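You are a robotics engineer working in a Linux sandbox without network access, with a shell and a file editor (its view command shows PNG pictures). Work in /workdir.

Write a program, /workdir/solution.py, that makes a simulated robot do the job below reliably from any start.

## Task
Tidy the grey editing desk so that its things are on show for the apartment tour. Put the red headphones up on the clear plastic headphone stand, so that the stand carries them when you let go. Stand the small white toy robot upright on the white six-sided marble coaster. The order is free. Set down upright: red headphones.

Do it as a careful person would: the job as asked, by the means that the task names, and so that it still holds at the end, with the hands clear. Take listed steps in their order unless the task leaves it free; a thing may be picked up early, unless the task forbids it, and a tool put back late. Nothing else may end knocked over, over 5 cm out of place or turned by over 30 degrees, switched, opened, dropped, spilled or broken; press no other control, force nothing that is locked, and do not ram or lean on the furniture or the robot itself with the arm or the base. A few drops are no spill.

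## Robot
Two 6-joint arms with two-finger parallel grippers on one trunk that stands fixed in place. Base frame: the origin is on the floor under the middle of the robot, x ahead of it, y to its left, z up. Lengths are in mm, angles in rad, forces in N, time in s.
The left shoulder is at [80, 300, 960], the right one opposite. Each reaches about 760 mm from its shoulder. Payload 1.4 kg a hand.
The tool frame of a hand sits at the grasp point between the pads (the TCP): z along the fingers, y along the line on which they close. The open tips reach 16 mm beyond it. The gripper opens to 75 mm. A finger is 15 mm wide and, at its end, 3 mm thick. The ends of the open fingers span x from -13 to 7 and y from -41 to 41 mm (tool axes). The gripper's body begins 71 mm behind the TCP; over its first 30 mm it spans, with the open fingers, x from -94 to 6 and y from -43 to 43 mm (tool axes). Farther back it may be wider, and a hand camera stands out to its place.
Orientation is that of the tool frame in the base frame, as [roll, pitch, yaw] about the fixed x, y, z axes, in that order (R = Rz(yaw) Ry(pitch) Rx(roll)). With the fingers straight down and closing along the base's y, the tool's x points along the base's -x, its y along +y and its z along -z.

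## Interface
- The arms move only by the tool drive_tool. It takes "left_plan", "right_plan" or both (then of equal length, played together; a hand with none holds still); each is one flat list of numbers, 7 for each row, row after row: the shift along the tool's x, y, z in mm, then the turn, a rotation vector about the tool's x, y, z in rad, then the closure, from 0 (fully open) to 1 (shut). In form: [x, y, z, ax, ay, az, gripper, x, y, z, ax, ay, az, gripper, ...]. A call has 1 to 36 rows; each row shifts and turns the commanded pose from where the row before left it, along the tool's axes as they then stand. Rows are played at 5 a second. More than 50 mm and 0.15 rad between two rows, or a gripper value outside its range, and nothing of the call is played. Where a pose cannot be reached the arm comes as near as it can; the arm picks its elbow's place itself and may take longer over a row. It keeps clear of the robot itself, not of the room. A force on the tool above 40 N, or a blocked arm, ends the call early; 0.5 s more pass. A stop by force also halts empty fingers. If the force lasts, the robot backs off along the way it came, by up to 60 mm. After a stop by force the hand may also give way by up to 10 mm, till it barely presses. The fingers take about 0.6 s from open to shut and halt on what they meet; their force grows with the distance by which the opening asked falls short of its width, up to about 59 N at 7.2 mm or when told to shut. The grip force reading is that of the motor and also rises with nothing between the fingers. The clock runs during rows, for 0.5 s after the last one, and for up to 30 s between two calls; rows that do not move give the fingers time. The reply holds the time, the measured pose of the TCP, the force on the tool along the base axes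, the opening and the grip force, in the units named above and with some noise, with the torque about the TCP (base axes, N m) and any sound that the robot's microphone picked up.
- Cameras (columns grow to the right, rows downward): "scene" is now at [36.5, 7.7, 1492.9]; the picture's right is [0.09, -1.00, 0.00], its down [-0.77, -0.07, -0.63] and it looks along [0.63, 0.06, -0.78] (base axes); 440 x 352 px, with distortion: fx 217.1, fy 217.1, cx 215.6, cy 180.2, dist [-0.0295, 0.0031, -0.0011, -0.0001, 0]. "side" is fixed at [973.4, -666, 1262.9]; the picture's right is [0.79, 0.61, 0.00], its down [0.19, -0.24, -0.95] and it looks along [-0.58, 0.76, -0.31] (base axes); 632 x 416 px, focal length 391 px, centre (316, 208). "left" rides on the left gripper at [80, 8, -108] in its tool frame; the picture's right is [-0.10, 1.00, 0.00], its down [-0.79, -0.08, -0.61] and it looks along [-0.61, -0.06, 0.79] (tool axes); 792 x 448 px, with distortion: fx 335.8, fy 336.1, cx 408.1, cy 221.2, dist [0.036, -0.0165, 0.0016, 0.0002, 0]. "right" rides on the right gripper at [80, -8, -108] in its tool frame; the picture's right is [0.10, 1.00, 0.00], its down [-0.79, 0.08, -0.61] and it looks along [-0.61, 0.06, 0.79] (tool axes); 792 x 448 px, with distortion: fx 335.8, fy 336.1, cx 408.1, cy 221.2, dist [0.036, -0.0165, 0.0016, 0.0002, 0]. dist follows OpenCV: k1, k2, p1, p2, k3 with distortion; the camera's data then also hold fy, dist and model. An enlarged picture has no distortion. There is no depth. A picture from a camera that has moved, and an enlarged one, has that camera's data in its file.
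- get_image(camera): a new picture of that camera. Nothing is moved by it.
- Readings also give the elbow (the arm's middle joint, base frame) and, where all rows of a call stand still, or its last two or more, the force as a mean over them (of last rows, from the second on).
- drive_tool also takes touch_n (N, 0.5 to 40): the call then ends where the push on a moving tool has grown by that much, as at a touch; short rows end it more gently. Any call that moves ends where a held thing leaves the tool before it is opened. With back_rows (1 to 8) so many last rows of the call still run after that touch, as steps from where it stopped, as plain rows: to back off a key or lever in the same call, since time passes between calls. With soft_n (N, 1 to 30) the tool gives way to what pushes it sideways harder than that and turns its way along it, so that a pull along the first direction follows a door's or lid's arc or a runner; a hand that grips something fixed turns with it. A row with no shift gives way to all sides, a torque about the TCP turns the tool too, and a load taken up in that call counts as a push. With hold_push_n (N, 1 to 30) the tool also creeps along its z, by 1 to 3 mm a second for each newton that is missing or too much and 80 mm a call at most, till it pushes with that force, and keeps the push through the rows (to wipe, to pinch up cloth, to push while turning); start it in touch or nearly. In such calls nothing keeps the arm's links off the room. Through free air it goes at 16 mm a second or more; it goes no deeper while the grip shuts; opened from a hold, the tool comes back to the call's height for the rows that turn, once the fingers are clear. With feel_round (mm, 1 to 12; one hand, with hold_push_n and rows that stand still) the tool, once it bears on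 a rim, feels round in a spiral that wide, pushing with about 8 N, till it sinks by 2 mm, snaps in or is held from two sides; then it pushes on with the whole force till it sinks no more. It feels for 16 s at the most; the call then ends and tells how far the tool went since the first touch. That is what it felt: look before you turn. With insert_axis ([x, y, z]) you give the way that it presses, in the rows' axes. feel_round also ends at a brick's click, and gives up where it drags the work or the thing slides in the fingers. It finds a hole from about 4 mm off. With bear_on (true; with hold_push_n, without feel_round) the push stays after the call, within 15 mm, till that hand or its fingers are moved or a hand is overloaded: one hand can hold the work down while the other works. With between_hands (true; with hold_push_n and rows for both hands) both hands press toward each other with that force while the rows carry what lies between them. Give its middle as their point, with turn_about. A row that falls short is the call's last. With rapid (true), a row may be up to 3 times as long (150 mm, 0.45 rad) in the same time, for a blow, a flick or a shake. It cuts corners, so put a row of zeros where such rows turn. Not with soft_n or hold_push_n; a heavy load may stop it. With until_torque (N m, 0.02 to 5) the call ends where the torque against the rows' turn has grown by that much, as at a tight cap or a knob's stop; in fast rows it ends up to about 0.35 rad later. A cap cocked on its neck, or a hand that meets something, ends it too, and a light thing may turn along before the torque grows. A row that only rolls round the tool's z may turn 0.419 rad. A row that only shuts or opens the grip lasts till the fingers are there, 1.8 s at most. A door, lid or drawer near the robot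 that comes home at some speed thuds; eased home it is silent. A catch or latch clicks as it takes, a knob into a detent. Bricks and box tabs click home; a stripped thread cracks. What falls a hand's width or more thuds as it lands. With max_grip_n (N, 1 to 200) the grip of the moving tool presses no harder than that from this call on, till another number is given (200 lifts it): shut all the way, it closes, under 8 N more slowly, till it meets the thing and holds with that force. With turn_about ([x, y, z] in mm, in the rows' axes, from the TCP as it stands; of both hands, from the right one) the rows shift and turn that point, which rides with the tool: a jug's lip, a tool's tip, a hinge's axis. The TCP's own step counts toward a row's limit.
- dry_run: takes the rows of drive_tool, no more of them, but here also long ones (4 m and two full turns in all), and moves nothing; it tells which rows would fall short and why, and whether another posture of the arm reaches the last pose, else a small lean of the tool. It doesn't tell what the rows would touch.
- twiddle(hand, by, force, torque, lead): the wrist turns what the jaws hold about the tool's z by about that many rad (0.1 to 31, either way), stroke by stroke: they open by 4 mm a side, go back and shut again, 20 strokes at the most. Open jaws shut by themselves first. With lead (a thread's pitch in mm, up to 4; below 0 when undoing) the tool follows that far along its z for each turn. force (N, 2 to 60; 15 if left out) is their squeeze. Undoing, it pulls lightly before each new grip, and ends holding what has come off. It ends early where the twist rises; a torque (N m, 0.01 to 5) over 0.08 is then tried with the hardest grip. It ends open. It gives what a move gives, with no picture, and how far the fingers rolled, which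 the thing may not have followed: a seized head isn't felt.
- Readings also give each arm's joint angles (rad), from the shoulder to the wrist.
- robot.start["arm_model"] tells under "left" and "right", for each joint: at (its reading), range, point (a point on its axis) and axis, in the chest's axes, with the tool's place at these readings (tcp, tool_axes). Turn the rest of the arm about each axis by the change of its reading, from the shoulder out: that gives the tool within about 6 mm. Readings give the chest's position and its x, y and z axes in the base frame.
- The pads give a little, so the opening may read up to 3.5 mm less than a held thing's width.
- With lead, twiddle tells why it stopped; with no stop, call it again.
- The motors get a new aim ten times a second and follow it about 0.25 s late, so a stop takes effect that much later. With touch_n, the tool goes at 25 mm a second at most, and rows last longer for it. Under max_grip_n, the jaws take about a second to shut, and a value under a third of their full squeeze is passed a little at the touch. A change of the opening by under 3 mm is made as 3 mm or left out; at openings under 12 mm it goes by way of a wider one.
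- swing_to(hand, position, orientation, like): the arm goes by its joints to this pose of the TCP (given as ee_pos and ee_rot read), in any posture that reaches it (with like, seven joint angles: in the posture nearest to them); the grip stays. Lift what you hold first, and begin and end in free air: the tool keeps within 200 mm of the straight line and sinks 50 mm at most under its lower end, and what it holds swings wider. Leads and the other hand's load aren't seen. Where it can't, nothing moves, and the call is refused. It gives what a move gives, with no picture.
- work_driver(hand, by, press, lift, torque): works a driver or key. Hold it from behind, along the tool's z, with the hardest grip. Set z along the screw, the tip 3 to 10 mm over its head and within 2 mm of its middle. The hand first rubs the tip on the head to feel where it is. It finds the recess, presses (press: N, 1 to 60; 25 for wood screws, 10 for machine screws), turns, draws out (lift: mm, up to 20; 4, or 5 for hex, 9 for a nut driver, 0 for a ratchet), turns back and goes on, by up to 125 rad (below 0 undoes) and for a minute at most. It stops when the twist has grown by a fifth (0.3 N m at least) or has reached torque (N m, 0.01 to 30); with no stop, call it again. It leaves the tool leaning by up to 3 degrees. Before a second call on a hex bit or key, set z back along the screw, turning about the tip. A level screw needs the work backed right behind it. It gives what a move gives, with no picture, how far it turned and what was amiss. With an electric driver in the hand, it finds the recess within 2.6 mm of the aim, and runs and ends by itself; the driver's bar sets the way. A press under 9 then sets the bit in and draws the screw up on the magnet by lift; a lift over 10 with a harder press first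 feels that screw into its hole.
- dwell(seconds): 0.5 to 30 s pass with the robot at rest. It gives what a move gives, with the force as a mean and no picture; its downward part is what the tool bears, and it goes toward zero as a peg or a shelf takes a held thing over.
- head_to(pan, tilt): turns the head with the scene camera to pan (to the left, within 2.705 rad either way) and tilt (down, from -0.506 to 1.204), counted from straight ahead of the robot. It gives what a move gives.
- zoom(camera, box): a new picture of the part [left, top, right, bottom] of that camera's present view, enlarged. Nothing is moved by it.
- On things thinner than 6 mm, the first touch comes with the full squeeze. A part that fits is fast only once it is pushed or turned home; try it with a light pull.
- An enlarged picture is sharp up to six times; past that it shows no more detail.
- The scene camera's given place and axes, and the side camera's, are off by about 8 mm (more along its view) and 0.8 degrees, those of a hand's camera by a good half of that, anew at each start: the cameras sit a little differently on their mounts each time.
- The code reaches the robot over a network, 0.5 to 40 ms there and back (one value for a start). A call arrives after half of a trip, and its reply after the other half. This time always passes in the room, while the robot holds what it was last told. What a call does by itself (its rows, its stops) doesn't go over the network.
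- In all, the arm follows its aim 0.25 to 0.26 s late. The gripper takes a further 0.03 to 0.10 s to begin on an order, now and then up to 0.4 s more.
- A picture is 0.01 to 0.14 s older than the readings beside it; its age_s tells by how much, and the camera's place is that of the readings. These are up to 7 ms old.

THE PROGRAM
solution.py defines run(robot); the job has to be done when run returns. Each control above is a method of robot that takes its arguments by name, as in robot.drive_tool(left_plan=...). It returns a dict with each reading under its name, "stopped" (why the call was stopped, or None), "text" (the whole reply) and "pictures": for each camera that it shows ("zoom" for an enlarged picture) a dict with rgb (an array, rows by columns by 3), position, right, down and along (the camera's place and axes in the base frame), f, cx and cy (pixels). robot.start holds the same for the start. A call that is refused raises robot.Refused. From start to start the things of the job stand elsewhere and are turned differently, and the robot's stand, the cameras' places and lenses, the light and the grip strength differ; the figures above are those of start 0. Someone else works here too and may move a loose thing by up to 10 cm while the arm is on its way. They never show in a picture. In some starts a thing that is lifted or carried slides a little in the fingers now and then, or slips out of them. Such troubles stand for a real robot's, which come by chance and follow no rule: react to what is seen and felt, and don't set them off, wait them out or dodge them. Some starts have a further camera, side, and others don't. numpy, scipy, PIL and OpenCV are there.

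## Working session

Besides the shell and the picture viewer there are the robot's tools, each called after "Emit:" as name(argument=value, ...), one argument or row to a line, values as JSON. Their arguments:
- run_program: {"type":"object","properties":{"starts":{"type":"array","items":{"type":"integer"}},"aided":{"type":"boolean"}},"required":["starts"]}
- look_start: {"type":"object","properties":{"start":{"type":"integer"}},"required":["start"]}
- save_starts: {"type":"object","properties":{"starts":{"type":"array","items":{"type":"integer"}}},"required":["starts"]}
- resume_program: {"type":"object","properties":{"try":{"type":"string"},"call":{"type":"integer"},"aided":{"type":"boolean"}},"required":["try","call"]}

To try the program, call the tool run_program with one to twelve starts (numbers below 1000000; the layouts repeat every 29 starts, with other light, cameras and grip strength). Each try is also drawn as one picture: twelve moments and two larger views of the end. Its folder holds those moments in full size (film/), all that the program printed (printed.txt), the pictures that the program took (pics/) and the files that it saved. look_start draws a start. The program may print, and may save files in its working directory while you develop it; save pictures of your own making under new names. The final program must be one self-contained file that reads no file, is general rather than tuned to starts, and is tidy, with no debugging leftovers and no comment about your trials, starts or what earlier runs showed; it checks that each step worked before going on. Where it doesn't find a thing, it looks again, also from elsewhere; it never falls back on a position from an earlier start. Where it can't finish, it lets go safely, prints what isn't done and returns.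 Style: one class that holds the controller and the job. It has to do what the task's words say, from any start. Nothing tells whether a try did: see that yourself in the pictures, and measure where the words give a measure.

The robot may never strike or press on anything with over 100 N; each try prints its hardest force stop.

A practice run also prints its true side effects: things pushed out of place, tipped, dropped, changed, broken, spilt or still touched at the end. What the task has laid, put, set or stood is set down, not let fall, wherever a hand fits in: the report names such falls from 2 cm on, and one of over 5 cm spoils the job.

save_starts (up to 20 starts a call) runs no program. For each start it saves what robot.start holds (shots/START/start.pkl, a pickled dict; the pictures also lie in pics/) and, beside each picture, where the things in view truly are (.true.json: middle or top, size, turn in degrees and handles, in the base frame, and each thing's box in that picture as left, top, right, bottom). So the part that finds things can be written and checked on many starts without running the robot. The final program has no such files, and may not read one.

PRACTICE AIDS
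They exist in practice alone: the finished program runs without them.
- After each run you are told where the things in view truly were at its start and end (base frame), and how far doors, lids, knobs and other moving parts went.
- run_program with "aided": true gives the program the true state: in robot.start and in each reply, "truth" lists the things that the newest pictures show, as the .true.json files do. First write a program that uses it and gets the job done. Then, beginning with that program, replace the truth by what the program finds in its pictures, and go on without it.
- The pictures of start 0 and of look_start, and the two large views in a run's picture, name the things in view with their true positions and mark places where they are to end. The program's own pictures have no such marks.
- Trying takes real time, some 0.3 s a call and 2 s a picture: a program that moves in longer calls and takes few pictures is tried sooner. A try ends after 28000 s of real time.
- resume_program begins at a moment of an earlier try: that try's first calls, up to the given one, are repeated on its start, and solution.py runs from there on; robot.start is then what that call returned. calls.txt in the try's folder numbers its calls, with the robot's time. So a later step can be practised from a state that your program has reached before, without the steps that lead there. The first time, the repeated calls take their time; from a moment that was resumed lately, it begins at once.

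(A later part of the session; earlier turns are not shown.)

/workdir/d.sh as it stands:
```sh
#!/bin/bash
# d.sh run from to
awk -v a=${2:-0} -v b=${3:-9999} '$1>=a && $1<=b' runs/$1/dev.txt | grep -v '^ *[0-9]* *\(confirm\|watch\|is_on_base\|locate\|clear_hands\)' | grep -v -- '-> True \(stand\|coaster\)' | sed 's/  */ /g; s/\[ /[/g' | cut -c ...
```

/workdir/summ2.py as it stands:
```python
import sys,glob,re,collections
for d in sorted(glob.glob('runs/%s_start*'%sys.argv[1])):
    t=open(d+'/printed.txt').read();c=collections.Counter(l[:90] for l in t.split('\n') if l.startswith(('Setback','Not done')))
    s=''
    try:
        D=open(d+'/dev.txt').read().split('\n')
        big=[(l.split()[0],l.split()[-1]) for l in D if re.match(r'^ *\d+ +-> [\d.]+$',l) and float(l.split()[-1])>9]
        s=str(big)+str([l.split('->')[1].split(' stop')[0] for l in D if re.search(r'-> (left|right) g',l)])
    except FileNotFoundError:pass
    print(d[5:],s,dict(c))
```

```bash
cd /workdir && python summ2.py 017; ./d.sh 017_start27 15 110 190
```

```text
017_start19 [('27', '11.5')][' right g3', ' left g4'] {}
017_start201 [('24', '14.0')][' right g3', ' left g0'] {}
017_start203 [('27', '10.6')][' right g0', ' left g4'] {}
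017_start211 [][' right g0', ' left g0', ' left g23', ' left g15', ' left g0', ' left g6', ' left g4'] {'Setback: the toy slipped out of the fingers.': 1, 'Setback: the left arm was stopped: stopped in row 1 (left hand): the held thing left the t': 1, 'Setback: the left arm was stopped: out of reach.': 2, 'Setback: the left arm did not arrive.': 1}
017_start24 [][' right g0', ' left g0'] {}
017_start26 [('26', '11.4')][' right g0', ' left g0'] {}
017_start27 [('25', '13.1'), ('27', '11.9'), ('76', '9.6')][' right g3', ' left g0'] {'Setback: the headphones did not come to rest where it should.': 1}
017_start28 [('24', '16.0')][' right g3', ' left g0'] {}
 15 search fingers 4 0.69 [-0.9 -1. -1.8] yaw 0 tilt 0.0 0.1s
 15 search headphones 25 0.65 [424.1 35. 798.7] yaw 46 tilt 101.1 TRUE [425. 28. 794.] yaw 45 tilt 101 0.7s
 15 -> [432.5 34.9 795. ] yaw 46 tilt 101.0 bias [9.6 1.4 -2. ] lean [0.9 0.1 -0.1] mount 0.69
 16 drive right 6 t=18 [401.9 -55.6 859. ] F [-0.9, 0.8, 0.9] gap 75.0 
 16 sight right headphones 15 15
 17 search fingers 4 0.70 [-0.6 -1.4 -1.8] yaw 0 tilt 0.1 0.1s
 17 search headphones 15 0.60 [434. 33.1 794. ] yaw 45 tilt 101.1 TRUE [425. 28. 794.] yaw 45 tilt 101 0.6s
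 17 -> [432.5 34.9 795. ] yaw 45 tilt 101.0 bias [8.2 3.4 -0.8] lean [1.1 0.1 -0.1] mount 0.70
 18 drive right 4 t=20 [401.9 -59.8 822.1] F [-7.1, -4.1, 1.1] gap 75.0 
 18 sight right headphones 12 10
 19 search fingers 4 0.70 [-0.9 -1.1 -1.5] yaw 0 tilt 0.1 0.1s
 19 search headphones 15 0.56 [431.5 34.9 794.9] yaw 45 tilt 101.1 TRUE [425. 28. 794.] yaw 45 tilt 101 0.6s
 19 -> [432.5 34.9 795. ] yaw 45 tilt 101.0 bias [9.2 3.3 -0.7] lean [1.1 -0. -0.1] mount 0.70
 20 drive right 4 t=22 [408.8 -58.2 787.7] F [-0.6, 0.4, 1.9] gap 75.0 
 21 drive right 1 t=23 [406.5 -58.3 784.8] F [1.8, 1.7, 0.7] gap 75.0 
 22 drive right 4 t=24 [406.1 -58.8 783.7] F [-2.3, -1.0, 1.2] gap 30.7 
 22 draw_clear
 23 drive right 4 t=26 [395.2 -69.9 794.7] F [-0.5, 0.1, -5.1] gap 30.7 load [422.4 24.1 800.3] yaw 45 tilt 100.9 TRUE [419. 14. 797.] yaw 40 tilt 100 
 24 drive right 3 t=27 [406. -63.2 812.1] F [-0.9, 0.0, -5.4] gap 30.7 load [432.8 30.6 821.3] yaw 45 tilt 100.3 TRUE [430. 20. 817.] yaw 40 tilt 99 
 24 carry
 25 search headphones 17 0.71 [438.1 26.8 816.3] yaw 40 tilt 98.5 TRUE [430. 20. 817.] yaw 40 tilt 99 0.4s
 25 -> 13.1
 25 come_down
 26 drive right 8 t=30 [511.9 -126.7 880.7] F [5.4, 4.2, -2.4] gap 30.7 load [525. -32.2 874. ] yaw 54 tilt 68.5 TRUE [514. -36. 868.] yaw 54 tilt 64 
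 27 search headphones 17 0.74 [522.3 -28. 869.1] yaw 54 tilt 63.4 TRUE [514. -36. 868.] yaw 54 tilt 64 0.3s
 27 search stand 18 0.67 [812.5 -176.2 880.3] yaw 36 tilt 0.8 TRUE [802. -187. 880.] yaw -146 tilt 0 0.1s
 27 search stand 0 0.00 None TRUE [802. -187. 880.] yaw -146 tilt 0 0.0s
 27 -> 11.9
 28 drive right 9 t=32 [615.8 -191.5 959. ] F [4.3, 3.6, -1.3] gap 30.7 load [620. -97.8 924.7] yaw 70 tilt 29.0 TRUE [610. -102. 923.] yaw 71 tilt 30 
 29 search headphones 17 0.74 [618.5 -92.8 925.7] yaw 71 tilt 29.5 TRUE [610. -102. 923.] yaw 71 tilt 30 0.4s
 29 -> 3.0
 30 drive right 8 t=35 [707.5 -249.1 1025.8] F [-6.8, -0.1, -0.2] gap 30.7 load [714.1 -160.7 971.2] yaw 85 tilt 2.6 TRUE [706. -167. 969.] yaw 86 tilt 2 
 31 search headphones 17 0.70 [713.1 -156.5 973. ] yaw 86 tilt 2.5 TRUE [706. -167. 969.] yaw 86 tilt 2 0.4s
 31 -> 2.3
 31 -> [708.2 -169.8 990.4] yaw 86 tilt 0.0 > [820.7 -183.1 905.4] yaw 50 tilt 0.0
 31 hang
 32 drive right 5 t=37 [740. -263.1 1048.4] F [-8.4, -0.3, -1.4] gap 30.7 load [744.5 -171.1 994.4] yaw 86 tilt 1.3 TRUE [738. -180. 991.] yaw 86 tilt 1 
 33 search headphones 17 0.68 [746.2 -170.4 993.2] yaw 86 tilt 1.0 TRUE [738. -180. 991.] yaw 86 tilt 1 0.4s
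 33 -> 1.2
 34 drive right 3 t=39 [760.4 -265.2 1047. ] F [-8.4, -0.2, -2.2] gap 30.7 load [766. -172.7 991.3] yaw 86 tilt 0.3 TRUE [757. -183. 989.] yaw 86 tilt 0 
 35 search headphones 17 0.69 [767. -172.9 990.6] yaw 86 tilt 0.5 TRUE [757. -183. 989.] yaw 86 tilt 0 0.4s
 35 -> 0.7
 36 drive right 3 t=40 [780.4 -267.1 1046.7] F [-13.3, -0.7, -2.3] gap 30.7 load [787.9 -174.8 990.4] yaw 86 tilt 0.1 TRUE [778. -185. 988.] yaw 86 tilt 0 
 37 search headphones 17 0.68 [787.7 -174.6 990.3] yaw 86 tilt 0.1 TRUE [778. -185. 988.] yaw 86 tilt 0 0.4s
 37 -> 0.2
 38 drive right 2 t=42 [791.9 -267. 1047.2] F [-15.9, -1.0, -2.0] gap 30.7 load [799.1 -174.6 990.6] yaw 86 tilt 0.1 TRUE [790. -185. 989.] yaw 86 tilt 0 
 39 search headphones 17 0.67 [800.2 -174.6 990.6] yaw 86 tilt 0.4 TRUE [790. -185. 989.] yaw 86 tilt 0 0.4s
 39 -> 0.8
 40 drive right 1 t=43 [800.2 -269.4 1047.2] F [-17.6, -0.5, -2.3] gap 30.7 load [808.4 -177. 990.5] yaw 85 tilt 0.4 TRUE [798. -187. 989.] yaw 86 tilt 0 
 41 search headphones 17 0.68 [808.4 -177. 990. ] yaw 85 tilt 0.5 TRUE [798. -187. 989.] yaw 86 tilt 0 0.4s
 41 -> 1.0
 42 drive right 19 t=48 [760.7 -255.6 1055.4] F [-15.9, -4.1, -2.9] gap 30.7 load [821.8 -186.1 997.9] yaw 50 tilt 0.5 TRUE [810. -197. 997.] yaw 50 tilt 3 
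 43 search headphones 17 0.60 [822.6 -187.2 998. ] yaw 49 tilt 2.4 TRUE [810. -197. 997.] yaw 50 tilt 3 0.4s
 43 search stand 18 0.57 [811.4 -178.8 880.3] yaw 34 tilt 1.1 TRUE [801. -189. 880.] yaw -146 tilt 0 0.1s
 43 search stand 0 0.00 None TRUE [801. -189. 880.] yaw -146 tilt 0 0.0s
 43 -> 4.9
 44 drive right 8 t=50 [756.5 -256.5 997.9] F [1.6, 0.6, -0.6] gap 30.4 load [817.4 -185.4 942.7] yaw 49 tilt 0.4 TRUE [806. -197. 942.] yaw 48 tilt 1 
 45 search headphones 17 0.59 [818.5 -186.6 942.6] yaw 47 tilt 0.7 TRUE [806. -197. 942.] yaw 48 tilt 1 0.4s
 45 search stand 18 0.49 [812.7 -178.5 880. ] yaw 34 tilt 0.8 TRUE [801. -189. 880.] yaw -146 tilt 0 0.1s
 45 search stand 0 0.00 None TRUE [801. -189. 880.] yaw -146 tilt 0 0.0s
 45 -> False stand [811.2 -178.5 880.3] yaw 34 tilt 1.1 TRUE [801. -189. 880.] yaw -146 tilt 0
 45 -> 5.7
 46 drive right 2 t=52 [760.8 -256.4 978.6] F [4.3, 1.6, -1.9] gap 30.4 load [817.7 -183.2 922.2] yaw 50 tilt 0.9 TRUE [805. -192. 920.] yaw 51 tilt 1 
 47 search headphones 17 0.61 [818.9 -181.8 921.2] yaw 50 tilt 1.4 TRUE [805. -192. 920.] yaw 51 tilt 1 0.4s
 47 search stand 18 0.48 [812.6 -178.4 880.2] yaw 34 tilt 0.7 TRUE [801. -189. 880.] yaw -146 tilt 0 0.1s
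 47 search stand 0 0.00 None TRUE [801. -189. 880.] yaw -146 tilt 0 0.0s
 47 -> False stand [811.2 -178.5 880.3] yaw 34 tilt 1.1 TRUE [801. -189. 880.] yaw -146 tilt 0
 47 -> 1.3
 48 drive right 2 t=53 [760.3 -257.7 977.9] F [7.5, 3.6, -4.8] gap 30.4 load [818.8 -183.1 920.8] yaw 50 tilt 1.1 TRUE [805. -193. 919.] yaw 51 tilt 1 
 49 search headphones 17 0.60 [819.4 -182.8 918.6] yaw 50 tilt 1.4 TRUE [805. -193. 919.] yaw 51 tilt 1 0.3s
 49 search stand 18 0.50 [812.6 -178.4 880.2] yaw 34 tilt 0.7 TRUE [801. -189. 880.] yaw -146 tilt 0 0.1s
 49 search stand 0 0.00 None TRUE [801. -189. 880.] yaw -146 tilt 0 0.0s
 49 -> False stand [811.2 -178.5 880.3] yaw 34 tilt 1.1 TRUE [801. -189. 880.] yaw -146 tilt 0
 49 -> 1.2
 50 drive right 2 t=54 [759.8 -259.3 981.5] F [10.8, 3.3, -4.6] gap 30.4 load [819.3 -184.5 922.6] yaw 50 tilt 1.0 TRUE [805. -194. 922.] yaw 51 tilt 1 
 51 search headphones 17 0.62 [821.5 -184.6 920.6] yaw 50 tilt 1.0 TRUE [805. -194. 922.] yaw 51 tilt 1 0.4s
 51 search stand 18 0.53 [812.3 -178.6 880.3] yaw 33 tilt 0.8 TRUE [801. -189. 880.] yaw -146 tilt 0 0.1s
 51 search stand 0 0.00 None TRUE [801. -189. 880.] yaw -146 tilt 0 0.0s
 51 -> False stand [811.2 -178.5 880.3] yaw 34 tilt 1.1 TRUE [801. -189. 880.] yaw -146 tilt 0
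 51 -> 1.5
 52 drive right 2 t=56 [756. -259.9 995.9] F [-3.1, -0.1, -3.5] gap 30.4 load [819.4 -185.1 936.8] yaw 50 tilt 0.3 TRUE [803. -195. 939.] yaw 51 tilt 1 
 53 search headphones 17 0.63 [819.6 -185.4 937.2] yaw 49 tilt 0.2 TRUE [803. -195. 939.] yaw 51 tilt 1 0.4s
 53 search stand 18 0.57 [811.7 -178.9 880.5] yaw 34 tilt 0.8 TRUE [801. -189. 880.] yaw -146 tilt 0 0.1s
 53 search stand 0 0.00 None TRUE [801. -189. 880.] yaw -146 tilt 0 0.0s
 53 -> 2.0
 53 lower 905.5197508012266
 54 drive right 1 t=57 [755.9 -260.2 996.4] F [7.8, 3.0, -2.0] gap 30.4 load [820. -185.5 938.7] yaw 49 tilt 0.5 TRUE [803. -195. 941.] yaw 51 tilt 1 
 55 drive right 1 t=58 [755.1 -260.4 994.6] F [-0.3, -0.3, -1.6] gap 30.4 load [819.6 -185.7 937.2] yaw 49 tilt 0.7 TRUE [803. -195. 940.] yaw 51 tilt 2 
 56 drive right 1 t=59 [754.9 -260.5 995.6] F [2.1, 1.2, -1.9] gap 30.4 load [819.7 -185.5 938.9] yaw 49 tilt 1.3 TRUE [803. -195. 942.] yaw 51 tilt 2 
 57 drive right 1 t=59 [754. -260.4 994.2] F [1.1, 0.3, -1.2] gap 30.4 load [819.5 -185.5 938.3] yaw 49 tilt 1.8 TRUE [803. -196. 941.] yaw 51 tilt 3 
 58 drive right 1 t=60 [754.4 -260.4 988.7] F [-1.6, -0.3, -0.8] gap 30.4 load [819.7 -185.4 932.7] yaw 49 tilt 1.7 TRUE [803. -196. 936.] yaw 51 tilt 3 
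 58 XX lower the headphones did not come to rest where it should
 58 XX hang the headphones did not come to rest where it should
 58 draw_clear
 59 drive right 8 t=62 [756.5 -260.3 1017. ] F [-3.4, -1.0, -4.6] gap 30.4 load [819.8 -185.8 958.1] yaw 49 tilt 0.3 TRUE [803. -196. 960.] yaw 51 tilt 1 
 60 drive right 4 t=64 [755.8 -260.8 1048.2] F [-0.9, 0.0, -5.0] gap 30.4 load [821.1 -186.1 991.7] yaw 49 tilt 1.5 TRUE [804. -196. 992.] yaw 51 tilt 2 
 61 drive right 14 t=67 [681.1 -198. 1060.8] F [11.3, 6.0, -3.5] gap 30.4 load [748.1 -124.7 1004.5] yaw 49 tilt 2.6 TRUE [732. -137. 1006.] yaw 50 tilt 4 
 61 carry
 62 search headphones 17 0.59 [747.8 -127. 1004. ] yaw 49 tilt 2.5 TRUE [732. -137. 1006.] yaw 50 tilt 4 0.4s
 62 search stand 18 0.14 [814.6 -150.2 880.1] yaw 179 tilt 0.1 TRUE [799. -190. 880.] yaw -146 tilt 0 0.1s
 62 search stand 0 0.00 None TRUE [799. -190. 880.] yaw -146 tilt 0 0.0s
 62 -> False stand [811.7 -178.9 880.5] yaw 34 tilt 0.8 TRUE [799. -190. 880.] yaw -146 tilt 0
 62 -> 1.6
 62 come_down
 63 drive right 6 t=70 [674.4 -242.4 1019.7] F [-6.9, -0.3, -1.1] gap 30.1 load [703.6 -149.4 963. ] yaw 73 tilt 0.8 TRUE [692. -162. 966.] yaw 72 tilt 3 
 64 search headphones 17 0.68 [701.4 -152.3 968. ] yaw 72 tilt 2.8 TRUE [692. -162. 966.] yaw 72 tilt 3 0.4s
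 64 -> 6.3
 64 -> [710.7 -150.1 960.5] yaw 74 tilt 0.0 > [811.7 -178.9 905.5] yaw 38 tilt 0.0
 64 hang
 65 drive right 6 t=72 [717.9 -248.3 1021.3] F [-7.0, -1.6, -2.4] gap 30.1 load [740.9 -158.5 967.1] yaw 74 tilt 1.3 TRUE [732. -168. 965.] yaw 74 tilt 1 
 66 search headphones 17 0.69 [740.8 -157.9 967.8] yaw 74 tilt 1.5 TRUE [732. -168. 965.] yaw 74 tilt 1 0.3s
 66 -> 0.8
 67 drive right 4 t=73 [745. -256.3 1015.5] F [-13.3, -0.9, -1.8] gap 30.1 load [767. -166.8 960.2] yaw 74 tilt 0.3 TRUE [759. -177. 958.] yaw 74 tilt 0 
 68 search headphones 17 0.69 [766.8 -166.3 961.2] yaw 74 tilt 0.4 TRUE [759. -177. 958.] yaw 74 tilt 0 0.4s
 68 -> 0.9
 69 drive right 3 t=75 [763.2 -263. 1016.1] F [-14.0, -0.6, -0.8] gap 30.1 load [784.8 -173.4 961.1] yaw 74 tilt 0.4 TRUE [777. -184. 958.] yaw 74 tilt 1 
 70 search headphones 17 0.68 [786.2 -173.3 960.4] yaw 74 tilt 0.5 TRUE [777. -184. 958.] yaw 74 tilt 1 0.4s
 70 -> 0.8
 71 drive right 2 t=76 [775.1 -267.8 1016.2] F [-9.1, -0.4, -1.7] gap 30.1 load [799. -178.3 960.6] yaw 73 tilt 0.2 TRUE [789. -189. 958.] yaw 73 tilt 0 
 72 search headphones 17 0.67 [799.4 -178.3 959.4] yaw 73 tilt 0.4 TRUE [789. -189. 958.] yaw 73 tilt 0 0.4s
 72 -> 1.0
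 73 drive right 1 t=77 [781.7 -266.9 1017.3] F [-9.0, -1.0, -1.3] gap 30.1 load [805.5 -177.2 960.6] yaw 74 tilt 0.1 TRUE [795. -187. 958.] yaw 74 tilt 0 
 74 search headphones 17 0.67 [806.6 -177.3 959.7] yaw 74 tilt 0.3 TRUE [795. -187. 958.] yaw 74 tilt 0 0.4s
 74 -> 0.7
 75 drive right 19 t=82 [738.6 -242.4 1029.3] F [-3.2, -2.4, -1.5] gap 30.1 load [812.4 -185.1 972.5] yaw 38 tilt 0.9 TRUE [800. -196. 973.] yaw 37 tilt 3 
 76 search headphones 17 0.45 [811.2 -183.3 972.7] yaw 34 tilt 2.3 TRUE [800. -196. 973.] yaw 37 tilt 3 0.4s
 76 search headphones 84 0.42 [821.8 -185.8 967.5] yaw 34 tilt 7.7 TRUE [800. -196. 973.] yaw 37 tilt 3 0.6s
 76 search stand 18 0.25 [845.9 -178. 880.1] yaw 81 tilt 0.1 TRUE [799. -191. 880.] yaw -146 tilt 0 0.1s
 76 search stand 0 0.00 None TRUE [799. -191. 880.] yaw -146 tilt 0 0.0s
 76 -> False stand [808.9 -179.8 881.5] yaw 34 tilt 1.0 TRUE [799. -191. 880.] yaw -146 tilt 0
 76 -> 9.6
 77 drive right 3 t=84 [738.5 -240.7 990.8] F [6.3, 2.0, -4.1] gap 30.1 load [806.9 -177.5 933.4] yaw 37 tilt 3.0 TRUE [795. -188. 932.] yaw 40 tilt 2 
 78 search headphones 17 0.48 [807.6 -176.2 932.1] yaw 38 tilt 1.7 TRUE [795. -188. 932.] yaw 40 tilt 2 0.4s
 78 search headphones 84 0.40 [811.1 -168.2 926.7] yaw 31 tilt 17.1 TRUE [795. -188. 932.] yaw 40 tilt 2 0.6s
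 78 search stand 18 0.18 [798.3 -171.5 880.1] yaw 16 tilt 0.1 TRUE [798. -192. 880.] yaw -146 tilt 0 0.1s
 78 search stand 0 0.00 None TRUE [798. -192. 880.] yaw -146 tilt 0 0.0s
 78 -> False stand [808.9 -179.8 881.5] yaw 34 tilt 1.0 TRUE [798. -192. 880.] yaw -146 tilt 0
 78 -> 4.3
 79 drive right 4 t=87 [737.9 -244.7 1015.1] F [8.5, 2.7, -6.3] gap 30.1 load [808.6 -178.9 959.8] yaw 38 tilt 0.3 TRUE [796. -190. 959.] yaw 40 tilt 1 
 80 search headphones 17 0.51 [809. -179.3 958.7] yaw 38 tilt 0.5 TRUE [796. -190. 959.] yaw 40 tilt 1 0.3s
 80 search headphones 84 0.38 [800.5 -184. 970.1] yaw 45 tilt 14.0 TRUE [796. -190. 959.] yaw 40 tilt 1 0.6s
 80 search stand 18 0.31 [810.5 -179.2 880.1] yaw 32 tilt 0.2 TRUE [798. -192. 880.] yaw -146 tilt 0 0.1s
 80 search stand 0 0.00 None TRUE [798. -192. 880.] yaw -146 tilt 0 0.0s
 80 -> False stand [808.9 -179.8 881.5] yaw 34 tilt 1.0 TRUE [798. -192. 880.] yaw -146 tilt 0
 80 -> 1.6
 81 drive right 3 t=89 [736.7 -245.7 1017.2] F [-6.4, -2.1, -1.5] gap 30.1 load [809.6 -180.3 963.2] yaw 38 tilt 1.9 TRUE [796. -191. 966.] yaw 40 tilt 3 
 82 search headphones 17 0.51 [813.2 -182.5 964.5] yaw 39 tilt 3.5 TRUE [796. -191. 966.] yaw 40 tilt 3 0.4s
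 82 search headphones 84 0.40 [818.9 -175.6 957.9] yaw 33 tilt 10.0 TRUE [796. -191. 966.] yaw 40 tilt 3 0.7s
 82 search stand 18 0.31 [811.2 -180.2 880. ] yaw 34 tilt 0.2 TRUE [798. -191. 880.] yaw -146 tilt 0 0.1s
 82 search stand 0 0.00 None TRUE [798. -191. 880.] yaw -146 tilt 0 0.0s
 82 -> False stand [808.9 -179.8 881.5] yaw 34 tilt 1.0 TRUE [798. -191. 880.] yaw -146 tilt 0
 82 -> 4.8
 83 drive right 3 t=91 [733.9 -242.3 995.6] F [4.1, 1.4, -3.2] gap 30.1 load [810.2 -181.1 940.3] yaw 38 tilt 1.6 TRUE [794. -193. 941.] yaw 38 tilt 1 
 84 search headphones 17 0.49 [810.7 -183.2 939.8] yaw 37 tilt 0.4 TRUE [794. -193. 941.] yaw 38 tilt 1 0.4s
 84 search headphones 84 0.42 [818.2 -183.9 934.5] yaw 35 tilt 6.1 TRUE [794. -193. 941.] yaw 38 tilt 1 0.7s
 84 search stand 18 0.19 [807.5 -178.7 880. ] yaw 29 tilt 0.1 TRUE [798. -192. 880.] yaw -146 tilt 0 0.1s
 84 search stand 0 0.00 None TRUE [798. -192. 880.] yaw -146 tilt 0 0.0s
 84 -> False stand [808.9 -179.8 881.5] yaw 34 tilt 1.0 TRUE [798. -192. 880.] yaw -146 tilt 0
 84 -> 3.5
 84 lower 906.4517398257357
 85 drive right 1 t=93 [734. -241.5 993.1] F [0.0, -1.4, -0.1] gap 30.1 load [810.5 -182.3 937.1] yaw 37 tilt 0.3 TRUE [794. -192. 940.] yaw 38 tilt 1 
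 86 drive right 1 t=94 [734.4 -241.4 986. ] F [0.8, 1.1, -0.9] gap 30.1 load [810.8 -182.3 929.7] yaw 37 tilt 0.2 TRUE [794. -192. 932.] yaw 38 tilt 0 
 87 drive right 1 t=95 [734.4 -241.3 979.4] F [1.1, -0.3, -0.3] gap 30.1 load [810.7 -182.2 923.1] yaw 37 tilt 0.2 TRUE [794. -192. 925.] yaw 38 tilt 0 
 88 drive right 1 t=96 [734.4 -241.1 974.1] F [-5.9, -2.6, 0.0] gap 30.1 load [810.8 -182. 917.7] yaw 37 tilt 0.2 TRUE [794. -192. 920.] yaw 38 tilt 0 
 89 drive right 1 t=96 [734.1 -241.5 969.2] F [1.6, -0.4, -1.0] gap 30.1 load [810.7 -182.4 913.1] yaw 37 tilt 0.3 TRUE [794. -193. 915.] yaw 38 tilt 1 
 90 drive right 1 t=97 [733.8 -241. 963.3] F [1.1, 0.0, -0.2] gap 30.1 load [810.4 -181.8 907.4] yaw 37 tilt 0.4 TRUE [794. -193. 910.] yaw 38 tilt 1 
 91 drive right 1 t=98 [733.9 -241.5 959. ] F [3.6, 0.3, 1.0] gap 30.1 load [811. -182.3 903.7] yaw 36 tilt 0.7 TRUE [794. -192. 906.] yaw 38 tilt 1 
 92 drive right 1 t=98 [734. -240.7 957.2] F [-0.6, 0.1, 0.5] gap 30.1 load [811.6 -181.2 903. ] yaw 37 tilt 1.4 TRUE [795. -192. 906.] yaw 38 tilt 2 
 93 drive right 1 t=99 [733.9 -241. 955.9] F [5.8, 1.1, -0.8] gap 30.1 load [812.4 -181.3 903.2] yaw 36 tilt 2.3 TRUE [795. -192. 905.] yaw 38 tilt 3 
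 94 search headphones 17 0.46 [811.6 -181.6 903.3] yaw 36 tilt 2.2 TRUE [795. -192. 905.] yaw 38 tilt 3 0.4s
 94 search headphones 84 0.41 [820.6 -182.7 896.7] yaw 36 tilt 5.2 TRUE [795. -192. 905.] yaw 38 tilt 3 0.7s
 94 search stand 18 0.10 [809.1 -185.2 880.2] yaw 49 tilt 0.8 TRUE [798. -192. 880.] yaw -146 tilt 0 0.1s
 94 search stand 0 0.00 None TRUE [798. -192. 880.] yaw -146 tilt 0 0.0s
 94 -> False stand [808.9 -179.8 881.5] yaw 34 tilt 1.0 TRUE [798. -192. 880.] yaw -146 tilt 0
 94 -> 1.4
 94 -> True off [-0.1 -4.1 -3.3]
 94 let_go
 95 drive right 4 t=102 [734.1 -241. 959.3] F [-3.4, -1.0, 1.5] gap 56.1 
 96 drive right 7 t=104 [680.5 -192.1 940.3] F [9.3, 4.5, -2.7] gap 56.1 
 96 survey headphones
 96 travel right
 97 drive right 15 t=107 [344.3 -290.5 967.2] F [0.9, 2.4, -2.0] gap 75.0 
100 search headphones 60 0.16 [823.6 -190.8 795.5] yaw -109 tilt 100.9 TRUE [795. -191. 905.] yaw 38 tilt 3 0.6s
100 search headphones 0 0.00 None TRUE [795. -191. 905.] yaw 38 tilt 3 0.0s
100 search headphones 31 0.63 [803.8 -180.3 907.8] yaw 37 tilt 3.1 TRUE [795. -191. 905.] yaw 38 tilt 3 0.5s
100 search headphones 204 0.37 [828.4 -183.7 882.8] yaw 41 tilt 5.6 TRUE [795. -191. 905.] yaw 38 tilt 3 1.1s
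100 -> True headphones [803.4 -180.2 908.1] yaw 37 tilt 3.1 TRUE [795. -191. 905.] yaw 38 tilt 3
101 search toy 24 0.77 [682.6 182.6 915.9] yaw -92 tilt 1.1 TRUE [674. 172. 917.] yaw -93 tilt 0 0.2s
101 -> True toy [682.6 182.6 915.8] yaw -92 tilt 1.2 TRUE [674. 172. 917.] yaw -93 tilt 0
101 -> True off [-8.5 -1.7 1.8]
101 survey toy
104 search headphones 60 0.15 [824.3 -190.3 795.4] yaw -110 tilt 101.8 TRUE [795. -191. 905.] yaw 38 tilt 3 0.6s
104 search headphones 0 0.00 None TRUE [795. -191. 905.] yaw 38 tilt 3 0.0s
104 search headphones 31 0.64 [804. -180.4 907.9] yaw 37 tilt 3.2 TRUE [795. -191. 905.] yaw 38 tilt 3 0.4s
104 search headphones 204 0.32 [834.4 -184.6 875.8] yaw 42 tilt 7.7 TRUE [795. -191. 905.] yaw 38 tilt 3 1.1s
104 -> True headphones [803.6 -180.2 908.1] yaw 37 tilt 3.1 TRUE [795. -191. 905.] yaw 38 tilt 3
105 search toy 24 0.76 [682.6 182.6 915.9] yaw -92 tilt 1.2 TRUE [674. 172. 917.] yaw -93 tilt 0 0.2s
105 -> True toy [682.6 182.6 915.9] yaw -92 tilt 1.2 TRUE [674. 172. 917.] yaw -93 tilt 0
105 -> False off [100. 325.5 96. ]
105 plan toy
105 -> left g0 stop None
105 pick toy left 53
105 travel left
106 drive left 11 t=115 [546.5 189.9 974.4] F [-3.7, 1.8, -1.0] gap 75.0 
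107 sight left toy 54 20
108 search fingers 4 0.69 [-4.3 -1. -1. ] yaw 0 tilt 0.4 0.1s
108 search toy 50 0.74 [683.9 172. 922.9] yaw -93 tilt 0.9 TRUE [674. 172. 917.] yaw -93 tilt 0 0.7s
108 -> [682.6 182.6 917. ] yaw -93 tilt 0.0 bias [8.7 13.9 -4.2] lean [-0. 0.9 0. ] mount 0.69
109 drive left 7 t=118 [616.3 183.8 978.6] F [-4.0, 0.1, 1.1] gap 75.0 
109 sight left toy 15 15
110 search fingers 4 0.66 [-4.1 -1.2 -0.7] yaw 0 tilt 0.5 0.1s
110 search toy 30 0.75 [683.1 186.1 917.1] yaw -93 tilt 0.7 TRUE [674. 172. 917.] yaw -93 tilt 0 0.5s
110 -> [682.6 182.6 917. ] yaw -93 tilt 0.0 bias [7.5 10.3 -5.1] lean [-0. 0.2 0.1] mount 0.69
```

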